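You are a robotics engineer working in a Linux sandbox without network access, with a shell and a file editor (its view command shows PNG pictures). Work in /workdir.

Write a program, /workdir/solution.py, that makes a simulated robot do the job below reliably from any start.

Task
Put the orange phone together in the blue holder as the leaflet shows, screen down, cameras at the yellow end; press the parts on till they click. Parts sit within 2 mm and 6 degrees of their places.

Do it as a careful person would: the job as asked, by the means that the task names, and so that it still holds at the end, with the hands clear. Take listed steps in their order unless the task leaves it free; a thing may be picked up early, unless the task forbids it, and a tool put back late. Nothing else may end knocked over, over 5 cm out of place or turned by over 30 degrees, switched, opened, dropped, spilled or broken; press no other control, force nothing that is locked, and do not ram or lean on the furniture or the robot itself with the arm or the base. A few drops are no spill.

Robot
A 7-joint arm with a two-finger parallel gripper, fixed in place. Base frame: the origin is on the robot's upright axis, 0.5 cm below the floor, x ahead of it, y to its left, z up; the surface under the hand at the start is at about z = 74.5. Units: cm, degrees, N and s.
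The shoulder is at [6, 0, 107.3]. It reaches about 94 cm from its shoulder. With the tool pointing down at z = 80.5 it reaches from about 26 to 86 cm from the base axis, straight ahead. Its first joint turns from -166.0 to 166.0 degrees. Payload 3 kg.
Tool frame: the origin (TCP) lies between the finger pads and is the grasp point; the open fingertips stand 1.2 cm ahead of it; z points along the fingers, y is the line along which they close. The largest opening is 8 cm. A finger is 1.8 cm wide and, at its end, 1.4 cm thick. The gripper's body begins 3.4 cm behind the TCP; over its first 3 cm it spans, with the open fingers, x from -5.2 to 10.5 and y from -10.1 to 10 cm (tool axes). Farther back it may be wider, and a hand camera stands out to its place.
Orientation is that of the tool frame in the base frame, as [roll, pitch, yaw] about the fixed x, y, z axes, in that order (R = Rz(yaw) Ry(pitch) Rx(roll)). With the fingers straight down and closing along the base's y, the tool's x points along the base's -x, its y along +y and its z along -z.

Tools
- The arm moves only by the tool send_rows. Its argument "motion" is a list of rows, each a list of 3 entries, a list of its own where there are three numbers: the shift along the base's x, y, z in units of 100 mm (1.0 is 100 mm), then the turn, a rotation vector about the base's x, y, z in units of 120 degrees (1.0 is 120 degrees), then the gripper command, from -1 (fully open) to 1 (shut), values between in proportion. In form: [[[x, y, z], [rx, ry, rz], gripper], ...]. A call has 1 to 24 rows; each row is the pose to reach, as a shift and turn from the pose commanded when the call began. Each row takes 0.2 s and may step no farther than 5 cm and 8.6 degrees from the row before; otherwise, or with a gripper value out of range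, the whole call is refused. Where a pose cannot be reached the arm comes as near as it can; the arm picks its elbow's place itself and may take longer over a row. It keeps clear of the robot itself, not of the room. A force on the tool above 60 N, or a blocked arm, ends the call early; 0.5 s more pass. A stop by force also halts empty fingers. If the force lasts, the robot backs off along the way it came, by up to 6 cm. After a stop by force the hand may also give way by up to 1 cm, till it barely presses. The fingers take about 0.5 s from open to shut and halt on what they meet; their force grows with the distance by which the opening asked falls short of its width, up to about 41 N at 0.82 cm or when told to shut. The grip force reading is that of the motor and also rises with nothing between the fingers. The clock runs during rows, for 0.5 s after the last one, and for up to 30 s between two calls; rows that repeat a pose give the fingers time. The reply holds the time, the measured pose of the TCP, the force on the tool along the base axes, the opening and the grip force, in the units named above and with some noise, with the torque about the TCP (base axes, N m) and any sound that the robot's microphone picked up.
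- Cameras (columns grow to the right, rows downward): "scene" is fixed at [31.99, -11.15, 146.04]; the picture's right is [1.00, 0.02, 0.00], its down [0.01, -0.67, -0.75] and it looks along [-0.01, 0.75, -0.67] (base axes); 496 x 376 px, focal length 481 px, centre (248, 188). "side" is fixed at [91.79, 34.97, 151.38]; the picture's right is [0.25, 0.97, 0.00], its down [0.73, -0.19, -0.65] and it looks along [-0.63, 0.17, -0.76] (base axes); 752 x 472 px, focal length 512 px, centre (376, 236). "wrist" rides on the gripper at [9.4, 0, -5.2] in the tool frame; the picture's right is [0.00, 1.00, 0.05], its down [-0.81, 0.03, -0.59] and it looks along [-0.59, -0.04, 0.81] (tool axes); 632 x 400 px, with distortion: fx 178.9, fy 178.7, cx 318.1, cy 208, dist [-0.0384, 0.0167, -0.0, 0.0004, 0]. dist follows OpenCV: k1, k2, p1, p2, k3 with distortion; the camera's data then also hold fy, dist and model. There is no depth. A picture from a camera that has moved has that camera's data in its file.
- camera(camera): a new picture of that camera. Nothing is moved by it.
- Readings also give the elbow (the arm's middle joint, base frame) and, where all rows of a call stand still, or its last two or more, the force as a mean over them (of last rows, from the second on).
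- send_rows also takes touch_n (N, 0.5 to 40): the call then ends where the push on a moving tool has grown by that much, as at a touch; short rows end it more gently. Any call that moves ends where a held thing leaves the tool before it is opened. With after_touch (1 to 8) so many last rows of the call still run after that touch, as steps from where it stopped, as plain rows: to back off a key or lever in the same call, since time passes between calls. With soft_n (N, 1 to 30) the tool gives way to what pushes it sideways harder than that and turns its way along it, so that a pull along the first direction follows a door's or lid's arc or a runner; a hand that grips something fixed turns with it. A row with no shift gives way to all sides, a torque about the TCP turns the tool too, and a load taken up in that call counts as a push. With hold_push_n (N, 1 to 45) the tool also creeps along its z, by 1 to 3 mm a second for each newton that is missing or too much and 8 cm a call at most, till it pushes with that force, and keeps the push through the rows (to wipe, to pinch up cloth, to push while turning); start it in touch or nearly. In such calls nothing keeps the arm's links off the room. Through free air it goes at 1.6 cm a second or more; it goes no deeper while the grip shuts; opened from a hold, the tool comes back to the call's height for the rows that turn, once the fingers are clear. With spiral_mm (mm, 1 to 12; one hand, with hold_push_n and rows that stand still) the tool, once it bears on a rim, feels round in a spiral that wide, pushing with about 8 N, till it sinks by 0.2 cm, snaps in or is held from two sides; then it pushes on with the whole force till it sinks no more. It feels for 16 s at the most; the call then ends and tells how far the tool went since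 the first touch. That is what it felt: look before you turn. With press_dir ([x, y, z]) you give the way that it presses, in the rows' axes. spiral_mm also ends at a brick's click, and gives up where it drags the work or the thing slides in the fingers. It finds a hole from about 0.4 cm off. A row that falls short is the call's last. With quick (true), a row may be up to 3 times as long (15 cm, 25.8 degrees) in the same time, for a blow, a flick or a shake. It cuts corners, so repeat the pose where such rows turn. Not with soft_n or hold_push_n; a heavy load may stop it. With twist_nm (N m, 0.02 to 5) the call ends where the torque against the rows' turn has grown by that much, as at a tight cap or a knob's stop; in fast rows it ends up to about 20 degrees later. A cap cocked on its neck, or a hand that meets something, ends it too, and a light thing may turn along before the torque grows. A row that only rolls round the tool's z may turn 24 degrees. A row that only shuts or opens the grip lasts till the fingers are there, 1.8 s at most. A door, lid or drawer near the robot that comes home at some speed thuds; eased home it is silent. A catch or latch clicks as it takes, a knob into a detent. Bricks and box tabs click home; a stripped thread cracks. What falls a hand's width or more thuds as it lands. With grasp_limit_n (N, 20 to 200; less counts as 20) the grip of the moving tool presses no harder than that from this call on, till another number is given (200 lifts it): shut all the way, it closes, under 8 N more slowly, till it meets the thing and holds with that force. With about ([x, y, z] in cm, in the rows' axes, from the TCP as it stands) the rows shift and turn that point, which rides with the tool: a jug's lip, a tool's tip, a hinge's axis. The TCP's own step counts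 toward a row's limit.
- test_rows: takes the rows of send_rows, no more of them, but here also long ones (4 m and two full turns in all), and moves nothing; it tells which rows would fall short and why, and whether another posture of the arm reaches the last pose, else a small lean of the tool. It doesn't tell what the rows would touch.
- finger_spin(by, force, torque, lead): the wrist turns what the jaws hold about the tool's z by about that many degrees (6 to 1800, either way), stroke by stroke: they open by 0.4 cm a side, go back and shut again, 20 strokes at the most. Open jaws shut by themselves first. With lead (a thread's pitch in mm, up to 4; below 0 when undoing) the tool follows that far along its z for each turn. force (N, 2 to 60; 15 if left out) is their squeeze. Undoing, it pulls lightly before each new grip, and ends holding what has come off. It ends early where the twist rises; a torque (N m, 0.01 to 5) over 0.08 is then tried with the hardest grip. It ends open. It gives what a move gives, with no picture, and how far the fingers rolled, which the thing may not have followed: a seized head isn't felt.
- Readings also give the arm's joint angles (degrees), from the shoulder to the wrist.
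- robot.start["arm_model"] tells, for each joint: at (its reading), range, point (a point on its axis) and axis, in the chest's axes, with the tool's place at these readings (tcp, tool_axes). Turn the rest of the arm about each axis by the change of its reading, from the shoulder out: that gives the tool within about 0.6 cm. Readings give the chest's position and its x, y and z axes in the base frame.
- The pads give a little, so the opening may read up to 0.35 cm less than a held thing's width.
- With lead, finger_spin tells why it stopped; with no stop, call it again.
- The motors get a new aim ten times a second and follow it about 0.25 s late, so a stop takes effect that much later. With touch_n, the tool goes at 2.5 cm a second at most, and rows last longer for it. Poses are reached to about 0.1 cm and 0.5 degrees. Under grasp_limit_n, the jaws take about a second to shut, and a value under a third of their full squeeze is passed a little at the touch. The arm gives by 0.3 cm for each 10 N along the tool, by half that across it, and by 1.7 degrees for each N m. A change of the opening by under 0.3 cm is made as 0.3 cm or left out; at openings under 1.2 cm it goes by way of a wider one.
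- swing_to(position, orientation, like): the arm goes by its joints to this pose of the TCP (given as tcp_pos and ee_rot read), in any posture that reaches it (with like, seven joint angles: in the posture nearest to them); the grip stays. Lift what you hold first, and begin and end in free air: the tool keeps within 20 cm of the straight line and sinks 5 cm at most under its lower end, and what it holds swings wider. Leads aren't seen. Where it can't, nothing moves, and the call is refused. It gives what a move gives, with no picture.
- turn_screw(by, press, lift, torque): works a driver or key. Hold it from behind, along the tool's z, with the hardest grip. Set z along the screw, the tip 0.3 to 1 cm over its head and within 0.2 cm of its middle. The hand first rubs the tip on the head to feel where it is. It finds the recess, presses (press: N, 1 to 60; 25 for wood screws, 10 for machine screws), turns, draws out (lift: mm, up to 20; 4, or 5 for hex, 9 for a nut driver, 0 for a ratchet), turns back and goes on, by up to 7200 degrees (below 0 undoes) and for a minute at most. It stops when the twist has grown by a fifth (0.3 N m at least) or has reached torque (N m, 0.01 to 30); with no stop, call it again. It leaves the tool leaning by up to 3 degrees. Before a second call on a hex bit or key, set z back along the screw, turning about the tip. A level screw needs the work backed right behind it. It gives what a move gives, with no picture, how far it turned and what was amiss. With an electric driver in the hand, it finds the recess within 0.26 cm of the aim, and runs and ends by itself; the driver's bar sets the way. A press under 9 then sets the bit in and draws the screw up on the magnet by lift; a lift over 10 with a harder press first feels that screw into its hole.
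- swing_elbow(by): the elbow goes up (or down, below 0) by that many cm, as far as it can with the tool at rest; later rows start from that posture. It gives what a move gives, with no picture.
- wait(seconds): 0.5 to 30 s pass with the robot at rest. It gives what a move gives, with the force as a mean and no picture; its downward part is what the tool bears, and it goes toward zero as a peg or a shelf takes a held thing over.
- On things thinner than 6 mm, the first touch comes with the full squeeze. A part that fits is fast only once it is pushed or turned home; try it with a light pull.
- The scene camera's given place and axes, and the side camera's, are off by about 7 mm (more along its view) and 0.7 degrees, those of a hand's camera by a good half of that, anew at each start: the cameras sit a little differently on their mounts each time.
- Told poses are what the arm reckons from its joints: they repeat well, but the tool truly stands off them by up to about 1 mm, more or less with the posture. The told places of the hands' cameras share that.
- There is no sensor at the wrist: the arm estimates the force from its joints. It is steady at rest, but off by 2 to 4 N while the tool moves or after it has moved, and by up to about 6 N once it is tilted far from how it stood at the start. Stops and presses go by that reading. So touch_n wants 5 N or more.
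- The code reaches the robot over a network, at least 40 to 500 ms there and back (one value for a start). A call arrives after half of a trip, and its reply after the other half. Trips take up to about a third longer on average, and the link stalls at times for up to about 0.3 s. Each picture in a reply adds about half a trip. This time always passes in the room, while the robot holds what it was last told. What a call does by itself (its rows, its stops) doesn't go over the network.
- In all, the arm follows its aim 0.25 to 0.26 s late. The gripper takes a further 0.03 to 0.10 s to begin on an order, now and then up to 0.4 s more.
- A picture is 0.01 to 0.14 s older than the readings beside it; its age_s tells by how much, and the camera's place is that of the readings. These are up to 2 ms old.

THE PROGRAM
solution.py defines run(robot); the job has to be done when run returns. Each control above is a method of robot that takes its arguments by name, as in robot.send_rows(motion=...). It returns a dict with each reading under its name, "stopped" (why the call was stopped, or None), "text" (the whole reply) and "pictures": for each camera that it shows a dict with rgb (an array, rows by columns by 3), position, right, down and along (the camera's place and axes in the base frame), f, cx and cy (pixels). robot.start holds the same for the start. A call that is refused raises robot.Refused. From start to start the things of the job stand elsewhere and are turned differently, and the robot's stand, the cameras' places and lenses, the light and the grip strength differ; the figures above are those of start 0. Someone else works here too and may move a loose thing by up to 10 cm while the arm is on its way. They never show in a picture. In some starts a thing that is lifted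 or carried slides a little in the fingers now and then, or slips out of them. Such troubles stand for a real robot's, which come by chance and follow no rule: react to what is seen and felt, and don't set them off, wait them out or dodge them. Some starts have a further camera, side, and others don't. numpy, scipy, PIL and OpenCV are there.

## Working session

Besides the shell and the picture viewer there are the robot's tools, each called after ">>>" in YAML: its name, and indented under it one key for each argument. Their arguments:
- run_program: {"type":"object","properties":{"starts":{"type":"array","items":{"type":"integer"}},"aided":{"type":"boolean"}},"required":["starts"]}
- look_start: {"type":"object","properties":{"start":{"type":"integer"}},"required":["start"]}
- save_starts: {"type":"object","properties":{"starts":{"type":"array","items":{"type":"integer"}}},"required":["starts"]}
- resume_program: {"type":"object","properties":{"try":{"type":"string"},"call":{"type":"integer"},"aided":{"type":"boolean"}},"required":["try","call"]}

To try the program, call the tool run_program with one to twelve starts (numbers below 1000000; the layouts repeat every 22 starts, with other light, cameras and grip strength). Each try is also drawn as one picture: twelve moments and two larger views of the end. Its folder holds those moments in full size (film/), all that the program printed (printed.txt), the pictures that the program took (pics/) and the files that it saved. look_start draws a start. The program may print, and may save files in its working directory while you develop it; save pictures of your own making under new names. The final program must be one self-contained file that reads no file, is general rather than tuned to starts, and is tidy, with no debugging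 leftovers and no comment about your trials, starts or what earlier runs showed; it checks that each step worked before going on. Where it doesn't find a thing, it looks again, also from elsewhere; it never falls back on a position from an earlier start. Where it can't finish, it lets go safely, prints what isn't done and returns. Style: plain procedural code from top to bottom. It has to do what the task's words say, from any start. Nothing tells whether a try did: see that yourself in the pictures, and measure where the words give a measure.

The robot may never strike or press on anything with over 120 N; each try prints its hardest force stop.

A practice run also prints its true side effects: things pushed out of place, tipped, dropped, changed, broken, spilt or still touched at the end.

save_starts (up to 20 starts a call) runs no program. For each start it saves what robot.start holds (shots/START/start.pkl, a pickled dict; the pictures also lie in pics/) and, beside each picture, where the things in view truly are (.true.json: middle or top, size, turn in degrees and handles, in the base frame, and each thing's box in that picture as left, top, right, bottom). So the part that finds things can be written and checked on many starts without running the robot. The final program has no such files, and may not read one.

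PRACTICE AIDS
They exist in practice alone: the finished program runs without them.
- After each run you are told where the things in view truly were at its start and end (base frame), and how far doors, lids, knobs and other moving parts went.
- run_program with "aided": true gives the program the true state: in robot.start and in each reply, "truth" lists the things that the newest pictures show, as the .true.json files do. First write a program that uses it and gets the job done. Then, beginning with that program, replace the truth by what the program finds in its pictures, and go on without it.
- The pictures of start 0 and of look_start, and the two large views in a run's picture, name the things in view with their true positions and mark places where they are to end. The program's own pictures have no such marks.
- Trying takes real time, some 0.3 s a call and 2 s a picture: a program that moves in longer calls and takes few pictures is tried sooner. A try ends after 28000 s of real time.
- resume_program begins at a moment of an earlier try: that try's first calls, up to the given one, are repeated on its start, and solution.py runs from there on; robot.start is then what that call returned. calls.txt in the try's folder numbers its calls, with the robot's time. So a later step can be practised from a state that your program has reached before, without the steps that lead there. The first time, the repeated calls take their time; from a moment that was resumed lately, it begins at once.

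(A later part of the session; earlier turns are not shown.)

```bash
cd /workdir && sed -n '331,$p' src/7_work.py; cat devlog.py; cat mk.sh
```

```text
            feel_down(job, raised(plan.put, -0.2))
    for radius in (0.15, 0.25, 0.4):
        if job.pose[2, 3] > plan.put[2, 3] + max(lift + 0.15, 0.22) and not job.clicks:
            wiggle(job, radius)


def put_down(job, plan):
    """Lower a part onto the table."""
    move(job, raised(plan.put, 1.0), step=0.5, touch_n=10)
    feel_down(job, raised(plan.put, -0.6))


def roll_over(job, name, plan):
    """Lay the hand back so that the part in it turns by a quarter or more, and lower it."""
    heading, _ = heading_and_lean(plan.put)
    clearance, corners = obstacles(job, name, 0.7), apply(plan.held, footprint(job, name))
    upside_down = way_up(plan.put @ plan.held) == UPSIDE_DOWN
    poses = []
    for angle in range(4, 113 if upside_down else 83, 6):
        pose = make_pose(turn=angle * direction(heading + 90)) @ plan.put
        pose[:3, 3] = plan.put[:3, 3]
        hand, part = (clearance(points).min()
                      for points in (underside(pose, plan.width), apply(pose, corners)))
        if angle < 90 or part < hand + 1:
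            poses.append(raised(pose, -min(hand, part)))
    follow(job, [raised(pose, 2) for pose in poses])
    feel_down(job, poses[-1])


def let_go(job):
    """Open the fingers bit by bit until they pinch nothing, and draw the hand up."""
    job.held_width = 0
    for _ in range(3):
        set_opening(job, 1.15 * job.reading["opening"] + 0.38)
        if job.reading["grasp_force"] < 6:
            break
    if tilt_of(job.pose) > 45:
        job.opening = FULL_OPENING
        move(job, job.pose @ make_pose((1, 0, -7)), step=0.7)
    move(job, above_parts(job, raised(job.pose, 1)), step=0.7)


def carry(job, name, pose):
    """Bring a part to its seat (True), or else to a place from where it can go there (False)."""
    direct = plan_to_seat(job, name, pose)
    plan = direct or plan_to_table(job, name, pose, free_spot(job, job.scale * radius_of(name)))
    job.clicks = 0
    try:
        plan = take(job, plan)
        route = safest_route(job, name, plan)
        if not follow(job, path(job, job.pose, route[0], 0.7) + route + route[-1:]):
            raise Trouble("the hand was stopped on its way")
        if direct:
            put_in(job, name, plan)
        elif way_up(pose) != UPRIGHT and plan.put[2, 0] < -0.33:
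            roll_over(job, name, plan)
        else:
            put_down(job, plan)
    except Trouble:
        if job.held_width:
            feel_down(job, raised(job.pose, -10))
        raise
    finally:
        pose = job.pose @ plan.held
        job.places[name] = raised(pose, -max(0, obstacles(job, name)(pose[:3, 3]) - 0.2))
        let_go(job)
    return direct is not None


def touch(job, place, press):
    """Set the fingertips on a part that lies at a place. Gives how much higher than that it is."""
    *spot, opening = job.scale * np.array(press)
    pose = fingertip_pose(job, apply(place, spot), yaw_of(job.phone))
    job.opening = opening
    travel(job, pose)
    move(job, raised(pose, 0.8), step=0.5, touch_n=10)
    for _ in range(2):
        if job.pose[2, 3] > pose[2, 3] + 0.15:
            feel_down(job, raised(pose, -0.5))
    return job.pose[2, 3] - pose[2, 3]


def push(job, force):
    """Press straight down, harder and harder up to a click or this force, and ease off."""
    clicks, total = job.clicks, np.zeros(3)
    down = -0.3 * direction(bearing(job, job.pose[:3, 3])) - (0, 0, 1)
    for _ in range(14):
        felt = np.array(job.reading["contact_force"])
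        step = np.clip((force - felt[2]) / 30, 0.2, 0.5) * down + 0.008 * felt * (1, 1, 0)
        shift(job, step / 2, step)
        total += step
        if job.clicks > clicks or job.reading["contact_force"][2] > force or job.reading["stopped"]:
            break
    job.lowest = job.pose
    if not job.reading["stopped"]:
        shift(job, *np.outer((-0.3, -0.6, -1, -1), total))


def nudge(job, name, pose):
    """Slide a part that lies just off its seat into it, under the fingertips."""
    seat = seat_of(job, name)
    miss = (pose[:3, 3] - seat[:3, 3]) * (1, 1, 0)
    touch(job, make_pose(miss) @ seat, PARTS[name].presses[0])
    shift(job, *np.outer(np.linspace(0, -1, 6), miss))
    wiggle(job, 0.2)
    move(job, above_parts(job, job.pose), step=0.7)


def press_home(job, name):
    """Press a part that lies in its seat, and make sure that it is home."""
    part = PARTS[name]
    for press in part.presses:
        height = touch(job, seat_of(job, name), press)
        seated = -0.25 < height < (0.3 if part.catch else 0.15)
        if seated:
            push(job, FIRM_PUSH if part.catch else LIGHT_PUSH)
        move(job, above_parts(job, job.pose), step=0.7)
        if not seated:
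            raise Trouble("it does not lie in its seat")
    if part.catch and not job.clicks:
        raise Trouble("it did not click")
    if not part.catch:
        miss, turn = miss_of(job, name, find(job, name))
        if np.hypot(*miss[:2]) > 0.25 or abs(turn) > 3:
            raise Trouble("it lies beside its seat")


def mount(job, name):
    """Get a part into its seat and press it home."""
    nudged = False
    for _ in range(12):
        try:
            if job.mounted:
                measure_phone(job, name)
            job.places[name] = pose = find(job, name)
            miss, turn = miss_of(job, name, pose)
            nudged = np.hypot(*miss[:2]) < 0.6 and abs(turn) < 12 and (job.clicks or not nudged)
            if nudged:
                nudge(job, name, pose)
            elif not carry(job, name, pose):
                continue
            press_home(job, name)
            job.mounted.append(name)
            job.clicks = 0
            return
        except Trouble as trouble:
            print(f"{name}: {trouble}; trying again")
    raise Trouble(f"the {name} could not be put in")


def run(robot):
    job = begin(robot)
    try:
        find_holder(job)
        find_leaflet(job)
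        feel_holder(job)
        job.phone = job.holder = calibrate(job, "holder", job.holder)
        survey(job)
        for name in PARTS:
            mount(job, name)
            if name == "screen frame":
                job.phone = calibrate(job, name, job.phone)
    except (Trouble, robot.Refused) as trouble:
        print(f"Not done: {trouble}. Missing:", ", ".join(list(PARTS)[len(job.mounted):]))
    move(job, raised(job.pose, 10))


# ---- development logging ----
import pickle, time
LOG=[];TXT=open('log.txt','w')
def say(*a): print(*a,file=TXT,flush=True)
def pk(v): return SimpleNamespace(**dict(vars(v),image=cv2.imencode('.png',np.clip(v.image,0,255).astype(np.uint8))[1],clear=np.packbits(v.clear>0)))
def keep(job,tag,views,**k): LOG.append(dict(tag=tag,views=[pk(v) for v in views],scale=job.scale,tool=job.pose,phone=job.phone,mounted=list(job.mounted),truth=D.truth,call=D.calls,**k));return len(LOG)-1
def mm(a): return ' '.join('%.1f'%(10*x) for x in a)
def ps(P): return '(%.2f %.2f %.2f) %.1f'%(*P[:3,3],yaw_of(P))
def tru(name):
    t=[t for n,t in D.truth.items() if all(w in n for w in name.split())]
    return ' T%s %.0f/%.0f z%s'%(t[0]['centre'][:2],t[0]['yaw'],t[0]['tilt'],t[0]['foot_top_z']) if t else ''
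D=SimpleNamespace(truth={},views=[],calls=0,tr='',job=None,states={})
def hook(f):
    old=globals()[f.__name__[2:]]
    globals()[f.__name__[2:]]=lambda *a,**k:f(old,*a,**k)
@hook
def h_take_view(old,job):
    v=old(job);D.views.append(v);D.views=D.views[-14:];return v
@hook
def h_send(old,job,steps,**k):
    old(job,steps,**k);t=job.reading['text'];D.job=job;D.gf=getattr(D,'gf',[])[-4:]+[(job.reading['opening'],job.reading['grasp_force'])]
    x=[l[:60] for l in t.split('\n') if l.startswith('heard') or 'reach' in l or (l.startswith('stopped') and 'as much as' not in l)]
    if x: say('    !',D.calls,x,ps(job.pose))
    D.tr+=' %.0f/%.0f:%.1f'%(job.reading['contact_force'][2],np.dot(job.reading['contact_force'],direction(bearing(job,job.pose[:3,3]))),(job.pose[2,3]-getattr(D,'z',0))*10)
@hook
def h_fit_camera(old,views,name,scale,guess):
    r=old(views,name,scale,guess);say('cal',keep(D.job,'c '+name,views,name=name,pose=r[2]),name,'%.2f s=%.4f'%r[:2],ps(r[2]),r[3][:3,3].round(2),turn_between(np.eye(4),r[3]).round(2),'f',views[0].focal[0]);return r
@hook
def h_locate(old,views,name,*a):
    r=old(views,name,*a);m,t=miss_of(D.job,name,r[1])
    say('  loc',keep(D.job,'l '+name,views,name=name,pose=r[1],args=a),'%.2f'%r[0],ps(r[1]),'tilt %.1f'%tilt_of(r[1]),('miss '+mm(m)+' %.1f'%t) if np.linalg.norm(m)<3 else '',tru(name));return r
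@hook
def h_measure_phone(old,job,name):
    P=job.phone
    try: old(job,name)
    finally: d=relative(P,job.phone);say('  phone',keep(job,'p '+name,D.views[-2:],name=name,pose=seat_of(job,name)),mm(d[:2,3]),'%.2f'%yaw_of(d),'share %.2f'%D.share)
@hook
def h_fit(old,*a):
    r=old(*a);D.share=r[0];return r
@hook
def h_sightings(old,job,spot,names):
    r=old(job,spot,names)
    if r: i=keep(job,'s '+r[0][1],D.views[-1:],name=r[0][1],pose=r[0][2],spot=spot,holder=job.holder)
    if len(r)==1: say('  sight',i,'%.2f'%r[0][0],ps(r[0][2]))
    return r
@hook
def h_survey(old,job):
    old(job);say('survey',{n:ps(p) for n,p in job.places.items()});say('leaflet',ps(relative(job.holder,job.leaflet)))
@hook
def h_take(old,job,plan):
    D.plan=plan;D.before=None
    try: D.plan=old(job,plan);D.before=take_view(job);return D.plan
    finally: say('  take',D.calls,'off',mm((job.pose-plan.pick)[:3,3]),'open %.2f/%.2f'%(job.reading['opening'],plan.width),'lean %.0f wrist %.0f'%(tilt_of(plan.pick),wrist_turn(job,plan.pick)));D.tp=job.pose
@hook
def h_put_in(old,job,name,plan):
    before,after=D.before,take_view(job)
    a=fit([before],DRAWINGS[name],job.scale,D.tp@plan.held,(.02,.2,.02,2,.5,2));b=fit([after],DRAWINGS[name],job.scale,job.pose@plan.held,(.02,.2,.02,2,.5,2))
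    o=''
    for (q,P),T in ((a,D.tp),(b,job.pose)): d=relative(T@plan.held,P);o+=' | %.2f y%.1f r%.1f'%(q,10*d[1,3],turn_between(np.eye(4),d)[0])
    say('  hand',keep(job,'h '+name,[before,after],name=name,pose=job.pose@plan.held,poses=[D.tp@plan.held,job.pose@plan.held],held=plan.held),o,ps(job.pose@plan.held),tru(name))
    return old(job,name,plan)
@hook
def h_let_go(old,job):
    say('  letgo',D.calls,mm(job.phone[:3,:3].T@(job.pose-D.plan.put)[:3,3]),job.reading['contact_force']);D.gf=[];old(job);say('   gf',D.gf)
@hook
def h_touch(old,job,*a):
    r=old(job,*a);say('  touch',D.calls,mm([r]),'lean %.0f'%tilt_of(job.pose));return r
@hook
def h_nudge(old,job,*a):
    say('  nudge',D.calls);old(job,*a)
_print=print
def print(*a,**k):
    _print(*a,**k)
    if not k: _print('  **',D.calls,*a,file=TXT,flush=True)
@hook
def h_wiggle(old,job,*a):
    z=job.pose[2,3];old(job,*a);say('  wiggle',a,mm([job.pose[2,3]-z]))
@hook
def h_fingertip_pose(old,*a):
    r=old(*a);D.z=r[2,3];D.fp=r;return r
@hook
def h_push(old,job,*a):
    D.tr='';z=job.pose[2,3];r=old(job,*a);say('  push',D.calls,D.tr,'| xy',mm(job.holder[:2,:2].T@(job.lowest-D.fp)[:2,3]));return r
@hook
def h_find(old,job,name):
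    D.states[D.calls]=(D.calls,pickle.dumps({k:v for k,v in vars(job).items() if k not in('robot','reading')}));return old(job,name)
@hook
def h_mount(old,job,name):
    say('==',name,'call',D.calls,'t',job.reading['t']);D.states[name]=(D.calls,pickle.dumps({k:v for k,v in vars(job).items() if k not in('robot','reading')}))
    return old(job,name)
class Counting:
    def __init__(s,r): s.r=r;s.start=r.start;s.Refused=r.Refused
    def __getattr__(s,n):
        def f(**k):
            D.calls+=1;r=getattr(s.r,n)(**k)
            if n=='camera': D.truth={t['name']:t for t in r.get('truth') or []}
            return r
        return f
@hook
def h_run(old,robot):
    try: (resume if 'resume' in globals() else old)(Counting(robot))
    finally: pickle.dump(LOG,open('log.pkl','wb'));pickle.dump(D.states,open('states.pkl','wb'));say('cpu',time.process_time())
@hook
def h_find(old,job,name):
    try: return old(job,name)
    except Trouble as t:
        if 'not found' in str(t): say('  LOST',name,tru(name));raise job.robot.Refused('lost')
        raise
cat src/[1-9]*.py > core.py; cat core.py devlog.py > solution.py; python -m pyflakes core.py 2>/dev/null; python -c "import core"
```

```bash
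cd /workdir && sed -n '40,$p' src/1_head.py; cat t13.py ld.py sub.py rs.py f.sh sm.py; ls; ls tries 2>/dev/null | tail
```

```text
DRAWINGS = {
    "holder": (
        Patch(0, 0, 8.7, 17.8, 0.8, -1.5, BLUE, 0.6, False),
        Patch(0, 8.25, 7.6, 0.9, 0.2, -1.5, YELLOW, sharp=False),
        disc(-4.78, 0, 0.76, -1.78, WHITE),
        disc(4.78, 0, 0.76, -1.78, WHITE),
        Patch(0, 0, 4.48, 12.8, 0.3, 0, DARK),
        Patch(0, 7.2, 4.0, 0.7, 0, 0.5, YELLOW, sharp=False)),
    "screen frame": (
        Patch(0, 0, 6.0, 13.6, 0.9, 0.4, DARK, 0.4, False),
        Patch(0, 0, 5.65, 13.15, 0.8, 0.4, STEEL, sharp=False),
        Patch(0, -1.08, 5.5, 6.1, 0, 0.6, DARK, sharp=False),
        Patch(0, -1.08, 5.65, 4.2, 0, 0.4, STEEL, sharp=False),
        Patch(0, -1.08, 5.2, 5.8, 0, 0.4, GREY, sharp=False),
        Patch(-1.65, -1.08, 1.515, 5.225, 0, 0.4, WHITE),
        Patch(1.65, -1.08, 1.515, 5.225, 0, 0.4, WHITE),
        Patch(0, -1.08, 1.17, 5.86, 0, 0.4, DARK),
        Patch(-0.95, 3.94, 1.8, 1.92, 0.2, 0.4, COPPER),
        disc(1.055, 5.66, 0.43, 0.4, DARK)),
    "charge board": (
        Patch(0, 0, 5.4, 2.2, 0.5, 0.24, BLUE, 0.24),
        disc(-1.525, -0.27, 1.5, 0.34, STEEL),
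        disc(-1.525, -0.27, 1.3, 0.34, BLUE),
        Patch(1.56, -0.28, 1.9, 1.7, 0, 0.34, STEEL, sharp=False),
        Patch(1.56, -0.28, 1.7, 1.5, 0, 0.34, BLUE, sharp=False),
        Patch(0, 0.65, 1.4, 0.65, 0, 0.3, NAVY, sharp=False),
        Patch(0, 0.65, 0.72, 0.16, 0, 0.24, GOLD),
        Patch(0, -0.77, 0.85, 0.65, 0, 0.57, STEEL, sharp=False)),
    "main board": (
        Patch(0, 0, 5.4, 4.4, 0.5, 0.24, GREEN, 0.24),
        *socket(-1.72, 1.22, 1.3, 1.3), *socket(-0.15, 1.22, 1.1, 1.1),
        *socket(1.68, 1.22, 1.5, 0.9), *socket(-1.11, -0.5, 2.4, 1.4),
        *socket(1.415, -0.5, 1.6, 1.4),
        Patch(0, -1.8, 1.45, 0.7, 0, 0.3, BLACK, sharp=False),
        Patch(0, -1.8, 0.72, 0.16, 0, 0.24, GOLD)),
    "flex strip": (
        Patch(0, 0, 1.1, 6.0, 0, 0.06, AMBER),
        Patch(0, 3.2, 1.1, 0.5, 0, 0.7, AMBER, sharp=False),
        Patch(0, -3.2, 1.1, 0.5, 0, 0.7, AMBER, sharp=False),
        Patch(0, 3.65, 1.24, 0.5, 0, 0.72, STEEL, 0.3),
        Patch(0, -3.65, 1.24, 0.5, 0, 0.72, STEEL, 0.3)),
    "earpiece": (
        Patch(0, 0, 1.5, 0.9, 0, 0.42, BLACK, 0.42),
        Patch(0, 0, 1.22, 0.58, 0.24, 0.44, WHITE),
        Patch(0, 0, 0.9, 0.36, 0, 0.44, STEEL, sharp=False)),
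    "memory module": (
        Patch(0, 0, 1.6, 1.4, 0, 0.36, STEEL, 0.36),
        *[Patch(x, y, 0.11, 0.3, 0, 0.36, BLACK) for x in (-0.4, 0, 0.4) for y in (-0.3, 0.3)]),
    "heat spreader": (
        Patch(0, 0, 2.4, 1.4, 0, 0.3, COPPER, 0.3),),
    "small camera": (
        Patch(0, 0, 1.1, 1.1, 0, 0.42, STEEL, 0.42, False),
        Patch(0, 0, 1.0, 1.0, 0.1, 0.46, GOLD),
        disc(0, 0, 0.68, 0.58, BLACK, 0.12),
        disc(0, 0, 0.45, 0.6, NAVY, sharp=False)),
    "large camera": (
        Patch(0, 0, 1.3, 1.3, 0, 0.42, STEEL, 0.42, False),
        Patch(0, 0, 1.2, 1.2, 0.15, 0.46, DARK),
        disc(0, 0, 0.6, 0.6, NAVY)),
    "loudspeaker": (
        Patch(0, 0, 1.6, 1.4, 0, 0.48, WHITE, 0.48),
        Patch(0, 0, 1.24, 1.04, 0.31, 0.5, DARK),
        Patch(0, 0, 0.81, 0.62, 0.28, 0.52, STEEL)),
    "vibration motor": (
        disc(0, 0, 1.2, 0.42, STEEL, 0.42, False),
        disc(0, 0, 0.9, 0.45, RED)),
    "battery": (
        Patch(0, 0, 5.2, 5.8, 0, 0.56, YELLOW, 0.56),
        Patch(0, -0.085, 5.2, 5.2, 0, 0.56, WHITE),
        *[Patch(*mark, 0, 0.56, STEEL, sharp=False) for mark in (
            (0.3, -2.1, 0.85, 0.7), (1.55, -1.92, 0.8, 0.8), (0, 0.58, 2.4, 0.3),
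            (-1.85, 0.58, 0.7, 0.4), (-1.45, 2.2, 1.4, 0.2), (1.35, 2.2, 1.4, 0.2))]),
    "charging coil": (
        Patch(0, 0, 5.56, 4.0, 0.1, 0.44, BLACK),
        disc(0, 0, 3.52, 0.45, COPPER),
        disc(0, 0, 1.45, 0.45, BLACK)),
    "back shell": (
        Patch(0, 0, 6.0, 13.6, 0.9, 1.15, ORANGE, 1.0),
        Patch(-0.99, 5.52, 3.0, 1.45, 0.3, 1.15, DARK),
        disc(0, 2.55, 1.0, 1.15, GREY)),
    "fingerprint reader": (
        disc(0, 0, 1.4, 0.36, STEEL, 0.2, False),
        disc(0, 0, 1.12, 0.38, BLACK)),
    "lens cover": (
        Patch(0, 0, 3.5, 2.0, 0.5, 0.38, BLACK, 0.22),
        *[disc(x, 0, d, 0.41, colour) for x in (-0.785, 0.785)
          for d, colour in ((1.02, STEEL), (0.83, NAVY))]),
}
HOLDER_STOPS = (*[Patch(x, y, 0.6, 1.3, 0, 0.5, BLUE) for x in (-3.4, 3.4) for y in (-5, 5)],
                Patch(0, -7.2, 4.0, 0.7, 0, 0.5, BLUE))
from sl import *
import time
from multiprocessing import Pool
cv2.setNumThreads(1)
def tr(l): return next((t for n,t in l['truth'].items() if all(w in n for w in l['name'].split())),None)
def one(a):
    r,i,l=a;t=tr(l);n=l['name'];c=l['args'][1] if 'args' in l else l['pose'][:3,3]+(.7,-.5,.4);o='%s %d %s T%d:'%(r,i,n[:9],t['tilt']);t0=time.time()
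    for way,tl in [(w,0) for w in WAYS_UP[:4] if lying(n,w)[1][2]<4]+[(UPRIGHT,1),(UPSIDE_DOWN,1)]:
        m,cf,P=locate(views(l),n,way,l['scale'],c,tl);e=np.linalg.norm(apply(P,size_of(n)*(0,0,.5))-t['centre'])
        o+=' |%s%s %.2f/%.2f e%.1f t%.0f'%('UDxy'[WAYS_UP.index(way)],'~'*tl,m,cf,e,np.degrees(np.arccos(P[2,2])))
    return o+' %.0fs'%(time.time()-t0)
if __name__=='__main__':
    A=[]
    for a in sys.argv[1:]:
        if re.match(r'0\d\d(:\d+)?$',a): r=a;L=loadlog(a);continue
        A+=[(r,i,L[i]) for i in ([int(x) for x in a.split(',')] if a[0].isdigit() else [i for i,l in enumerate(L) if re.search(a,l['tag'])])]
    print('\n'.join(Pool(4).map(one,A)))
import pickle,numpy as np,cv2
from core import *
from mont import mont
from tr import truth
def load(s):
    D=pickle.load(open(f'runs/008_start{s}/views.pkl','rb'))
    for k in ('over','leaf','cal','sur'):
        for v in D[k]: v.image=v.image.astype(np.float32);v.clear=v.clear.astype(np.float32)
    return D
def bgr(v): return np.clip(v.image[:,:,::-1],0,255).astype(np.uint8).copy()
def ortho(v,P,w,h,res,z=0):
    a=(np.arange(int(w/res))+.5)*res-w/2;b=-((np.arange(int(h/res))+.5)*res-h/2)
    G=np.stack(list(np.meshgrid(a,b))+[np.full((len(b),len(a)),z)],-1)
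    return np.clip(sample(v.image,project(v,apply(P,G)),cv2.INTER_CUBIC)[:,:,::-1],0,255).astype(np.uint8).copy()
TN={'screen frame':'screen frame','charge board':'blue charge board','main board':'green main board','flex strip':'orange flex strip','earpiece':'black earpiece','memory module':'silver memory module','heat spreader':'copper heat spreader','small camera':'small gold camera','large camera':'large black camera','loudspeaker':'white loudspeaker','vibration motor':'round vibration motor','battery':'yellow-edged battery','charging coil':'charging coil','back shell':'orange back shell','fingerprint reader':'round fingerprint reader','lens cover':'lens cover'}
S8=(2,6,10,12,15,19,20,21)
def sub(f,a,b):
    import glob
    f=glob.glob('src/%s_*.py'%f)[0] if isinstance(f,int) else f
    s=open(f).read();assert s.count(a)==1,(f,a,s.count(a));open(f,'w').write(s.replace(a,b))
def fun(f,name,text):
    import glob,re
    f=glob.glob('src/%s_*.py'%f)[0];s=open(f).read()
    i=s.index('def %s('%name);m=re.search(r'\n\n\n(?=\S)',s[i:]);j=i+m.start() if m else len(s)-1
    open(f,'w').write(s[:i]+text.strip('\n')+s[j:] if text else s[:i]+s[j+3:])
# usage: rs.py rundir partname  -> prints a prelude restoring job state
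import sys,pickle,base64,glob
d=glob.glob('runs/'+sys.argv[1].replace(':','_start')+('' if ':' in sys.argv[1] else '*'))[0]
c,b=pickle.load(open(d+'/states.pkl','rb'))[int(sys.argv[2]) if sys.argv[2].isdigit() else sys.argv[2]]
print(f'''
def restore(robot):
    import base64
    job=SimpleNamespace(**pickle.loads(base64.b64decode({base64.b64encode(b)!r})),robot=robot,reading=robot.start)
    if 'tcp_pos' in robot.start: job.pose=tool_pose(robot.start)
    D.calls={c};D.job=job
    return job
''');print(d,'call',c,file=sys.stderr)
sec(){ awk "/^== $2/{p=1} /^== /&&!/^== $2/{p=0} p" runs/${1/:/_start}/log.txt | cut -c1-170 | head -${3:-40}; }
import sys,glob,re
for d in sorted(glob.glob('runs/%s_*'%sys.argv[1]),key=lambda d:int(d.split('start')[1])):
    t=open(d+'/log.txt').read();p=open(d+'/printed.txt').read().strip().replace('; trying again','').split('\n')
    o=[]
    for l in p:
        if o and o[-1][0]==l: o[-1][1]+=1
        else: o.append([l,1])
    print(d[9:],'L%d'%(int(d.split('start')[1])%22),len(re.findall('^==',t,re.M)),re.findall(r's=([\d.]+)',t),' | '.join(l[:110]+(' x%d'%n if n>1 else '') for l,n in o)[:700])
H.pkl
HP.pkl
a.py
b.py
ba.py
cal8.pkl
core.py
dev.py
devlog.py
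e1.py
ex1.py
ex2.py
ex3.py
exl.py
exl2.py
exlib.py
f.sh
ld.py
meas.py
mk.sh
mont.py
pics
rs.py
runs
shots
sl.py
sm.py
so.py
solution.py
src
src_v1
start0
sub.py
t1.py
t10.py
t11.py
t12.py
t13.py
t2.py
t3.py
t4.py
t5.py
t6.py
t7.py
t8.py
t9.py
tr.py
v
```

```bash
cd /workdir && ls runs | tr '\n' ' '; ls runs/025_start11 runs/025_start11/film; cat sl.py; . ./f.sh; sec 025:11 batt 30; sec 025:8 back 20; sec 025:21 screen 20
```

```text
003_start4 004_start4 005_start23 006_start23 007_start23 008_start10 008_start12 008_start15 008_start19 008_start2 008_start20 008_start21 008_start6 009_start23 010_start23 011_start23 012_start4 013_start4 014_start4 015_start4 016_start4 017_start4 018_start23 019_start23 020_start4 021_start10 021_start15 021_start19 021_start2 021_start3 021_start4 021_start6 021_start9 022_start4 023_start0 023_start10 023_start11 023_start12 023_start13 023_start15 023_start20 023_start6 023_start8 023_start9 024_start13 025_start0 025_start11 025_start13 025_start15 025_start21 025_start3 025_start8 025_start9 026_start4 runs/025_start11:
calls.txt
film
film.png
log.pkl
log.txt
pics
printed.txt
solution.py
states.pkl

runs/025_start11/film:
00_0s.png
01_29s.png
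02_80s.png
03_110s.png
04_162s.png
05_201s.png
06_280s.png
07_349s.png
08_482s.png
09_598s.png
10_775s.png
11_837s.png
import sys,glob,re
from ld import *
def unpk(v):
    if v.image.ndim<3:
        v.image=cv2.imdecode(v.image,1).astype(np.float32);v.clear=np.unpackbits(v.clear).reshape(v.image.shape[:2]).astype(np.float32)
    v.unknown=np.ones_like(v.clear)
    return v
def loadlog(d):
    d=d if d.startswith('runs') else glob.glob('runs/'+d.replace(':','_start')+('' if ':' in d else '*'))[0]
    L=pickle.load(open(d+'/log.pkl','rb'))
    return L
def views(l): return [unpk(v) for v in l['views']]
def crop(v,P,n,s,size=400,draw=True,R=None,drawing=None,DP=None):
    r=R or max(radius_of(n)*1.15,1.8)
    c=project(v,apply(P,face_of(DRAWINGS[n])));d=(P[:3,3]-v.pose[:3,3])@v.pose[:3,2];h=r/d*v.focal[0]*1.15;k=size/2/h
    M=np.array([[k,0,size/2-k*c[0]],[0,k,size/2-k*c[1]]])
    im=cv2.warpAffine(np.uint8(255*(bgr(v)/255.)**.75),M,(size,size),flags=cv2.INTER_CUBIC)
    if draw:
        pts,nr,walls,_=edge_model(drawing or DRAWINGS[n]);Q=P if DP is None else DP
        f=((v.pose[:3,3]-apply(Q,pts*s))*(nr@Q[:3,:3].T)).sum(1)>0;pts=pts-np.outer(walls*f,(0,0,1))
        for p in project(v,apply(Q,pts*s))@M[:,:2].T+M[:,2]: cv2.circle(im,(int(p[0]*16),int(p[1]*16)),8,(255,0,255),-1,cv2.LINE_AA,4)
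    return im
if __name__=='__main__':
    ims=[];lab=[];items=[]
    for a in sys.argv[1:]:
        if re.match(r'0\d\d(:\d+)?$',a): L=loadlog(a);continue
        I=[int(x) for x in a.split(',')] if a[0].isdigit() else [i for i,l in enumerate(L) if re.search(a,l['tag'])]
        items+=[(i,L[i],k,v) for i in I for k,v in enumerate(views(L[i]))]
    n=len(items);cols=2 if n<=4 else 3 if n<=6 else 4 if n<=12 else 6 if n<=24 else 8
    for i,l,k,v in items:
        P=l['poses'][k] if 'poses' in l else l['pose'];ph=l['tag'][0]=='p'
        ims.append(crop(v,P,l['name'],l['scale'],1260//cols,R=3.5 if ph else None,drawing=phone_drawing(l['mounted']) if ph else None,DP=l['phone'] if ph else None));lab.append(f"{i} {l['tag']}")
    mont(ims,cols,'v/a.png',1,lab)
== battery call 465 t 697.8
  phone 59 -0.1 0.1 -0.08 share 0.52
  loc 60 0.78 (76.08 22.22 75.36) 145.8 tilt 1.3   T[76.0, 22.2] 146/0 z[75.3, 75.9]
  take 480 off -0.5 -0.3 0.2 open 5.46/5.58 lean 0 wrist 38
  letgo 481 331.0 208.6 28.8 [-1.4, 0.9, -0.1]
   gf [(5.4, 0.0), (5.4, 0.0)]
  ** 483 battery: it is not in the fingers; trying again
  phone 61 0.1 0.2 -0.03 share 0.57
  loc 62 0.38 (73.19 14.31 73.76) -41.1 tilt 0.4   T[76.3, 18.7] 143/12 z[74.3, 76.4]
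  sight 63 0.65 (76.68 19.18 74.37) 141.0
  loc 64 0.58 (76.36 18.78 74.76) 143.2 tilt 0.9   T[76.3, 18.7] 143/12 z[74.3, 76.4]
  loc 65 0.57 (76.33 18.78 74.80) 143.5 tilt 0.8   T[76.3, 18.7] 143/12 z[74.3, 76.4]
  sight 66 0.59 (76.42 19.16 74.58) 140.6
  loc 67 0.56 (76.34 18.78 74.79) 143.5 tilt 0.7   T[76.3, 18.7] 143/12 z[74.3, 76.4]
  loc 68 0.58 (76.33 18.80 74.77) 143.4 tilt 0.7   T[76.3, 18.7] 143/12 z[74.3, 76.4]
  sight 69 0.66 (76.69 18.68 74.54) 141.0
  loc 70 0.53 (76.45 18.60 75.14) 140.1 tilt 1.5   T[76.3, 18.7] 143/12 z[74.3, 76.4]
  loc 71 0.55 (76.28 18.91 74.80) 140.7 tilt 0.9   T[76.3, 18.7] 143/12 z[74.3, 76.4]
  sight 72 0.45 (72.49 14.30 74.50) -50.7
  sight 73 0.40 (67.40 24.08 74.49) 29.2
  sight 74 0.54 (74.26 27.53 74.50) 28.5
  loc 75 0.49 (74.07 27.61 74.72) 29.0 tilt 2.2   T[76.3, 18.7] 143/12 z[74.3, 76.4]
  loc 76 0.49 (74.07 27.61 74.65) 28.8 tilt 2.0   T[76.3, 18.7] 143/12 z[74.3, 76.4]
  sight 77 0.47 (68.70 24.44 74.52) 29.3
  loc 78 0.37 (71.29 25.89 74.81) 28.5 tilt 0.6   T[76.3, 18.7] 143/12 z[74.3, 76.4]
  sight 79 0.29 (69.94 5.16 74.52) 116.6
  sight 80 0.26 (64.22 16.64 74.48) -66.1
  sight 81 0.41 (58.59 27.62 74.54) -62.6
  sight 82 0.43 (72.41 32.44 74.66) -151.3
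  sight 83 0.31 (59.90 26.34 74.47) -62.9
== back shell call 578 t 1030.2
  phone 65 -0.5 -0.3 -0.02 share 0.47
  loc 66 0.89 (18.09 81.82 75.92) 93.3 tilt 0.9   T[18.0, 81.8] 93/0 z[76.0, 77.1]
  ** 588 back shell: it is out of reach; trying again
  phone 67 -0.1 0.1 -0.07 share 0.49
  loc 68 0.88 (18.10 81.82 75.95) 93.4 tilt 0.9   T[18.0, 81.8] 93/0 z[76.0, 77.1]
  ** 598 back shell: it is out of reach; trying again
  phone 69 0.1 0.1 -0.00 share 0.45
  loc 70 0.89 (18.12 81.82 75.95) 93.5 tilt 0.8   T[18.0, 81.8] 93/0 z[76.0, 77.1]
  ** 608 back shell: it is out of reach; trying again
  phone 71 -0.2 0.0 0.01 share 0.48
  loc 72 0.87 (18.10 81.81 75.96) 93.6 tilt 0.9   T[18.0, 81.8] 93/0 z[76.0, 77.1]
  ** 618 back shell: it is out of reach; trying again
  phone 73 0.1 -0.1 0.00 share 0.45
  loc 74 0.88 (18.12 81.82 75.95) 93.4 tilt 0.8   T[18.0, 81.8] 93/0 z[76.0, 77.1]
  ** 628 back shell: it is out of reach; trying again
  phone 75 -0.1 0.1 0.01 share 0.49
  loc 76 0.87 (18.12 81.80 75.96) 93.5 tilt 0.8   T[18.0, 81.8] 93/0 z[76.0, 77.1]
  ** 638 back shell: it is out of reach; trying again
  phone 77 0.1 -0.0 -0.00 share 0.46
== screen frame call 70 t 141.8
  loc 22 0.84 (40.62 56.51 75.95) -43.2 tilt 0.5   T[40.6, 56.5] -43/0 z[76.0, 76.8]
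  take 79 off 0.1 0.3 -0.3 open 6.12/6.19 lean 0 wrist -12
  letgo 80 -98.5 -35.9 13.6 [0.4, -0.4, -0.3]
   gf [(6.08, 0.1), (6.08, 0.0)]
  ** 82 screen frame: it is not in the fingers; trying again
  loc 23 0.51 (47.14 55.55 75.55) -49.1 tilt 3.3   T[46.9, 55.4] -47/17 z[74.2, 78.2]
  loc 24 0.53 (47.13 55.52 75.53) -49.1 tilt 3.8   T[46.9, 55.4] -47/17 z[74.2, 78.2]
  sight 25 0.66 (47.52 55.93 75.15) -49.4
  loc 26 0.46 (47.04 55.39 75.82) -48.9 tilt 2.6   T[46.9, 55.4] -47/17 z[74.2, 78.2]
  loc 27 0.50 (47.05 55.55 75.62) -49.7 tilt 3.6   T[46.9, 55.4] -47/17 z[74.2, 78.2]
  sight 28 0.62 (47.16 55.50 75.10) -49.8
  loc 29 0.51 (47.11 55.52 75.56) -49.5 tilt 3.7   T[46.9, 55.4] -47/17 z[74.2, 78.2]
  loc 30 0.54 (47.10 55.50 75.57) -49.3 tilt 3.8   T[46.9, 55.4] -47/17 z[74.2, 78.2]
  sight 31 0.36 (46.63 55.44 75.09) -45.0
  sight 32 0.22 (65.22 66.24 75.08) -143.8
  sight 33 0.42 (46.01 54.41 75.00) 130.5
  sight 34 0.36 (41.53 66.72 75.10) -174.3
  sight 35 0.25 (72.84 61.81 75.11) -61.7
  sight 36 0.23 (52.57 30.32 75.07) -174.1
```

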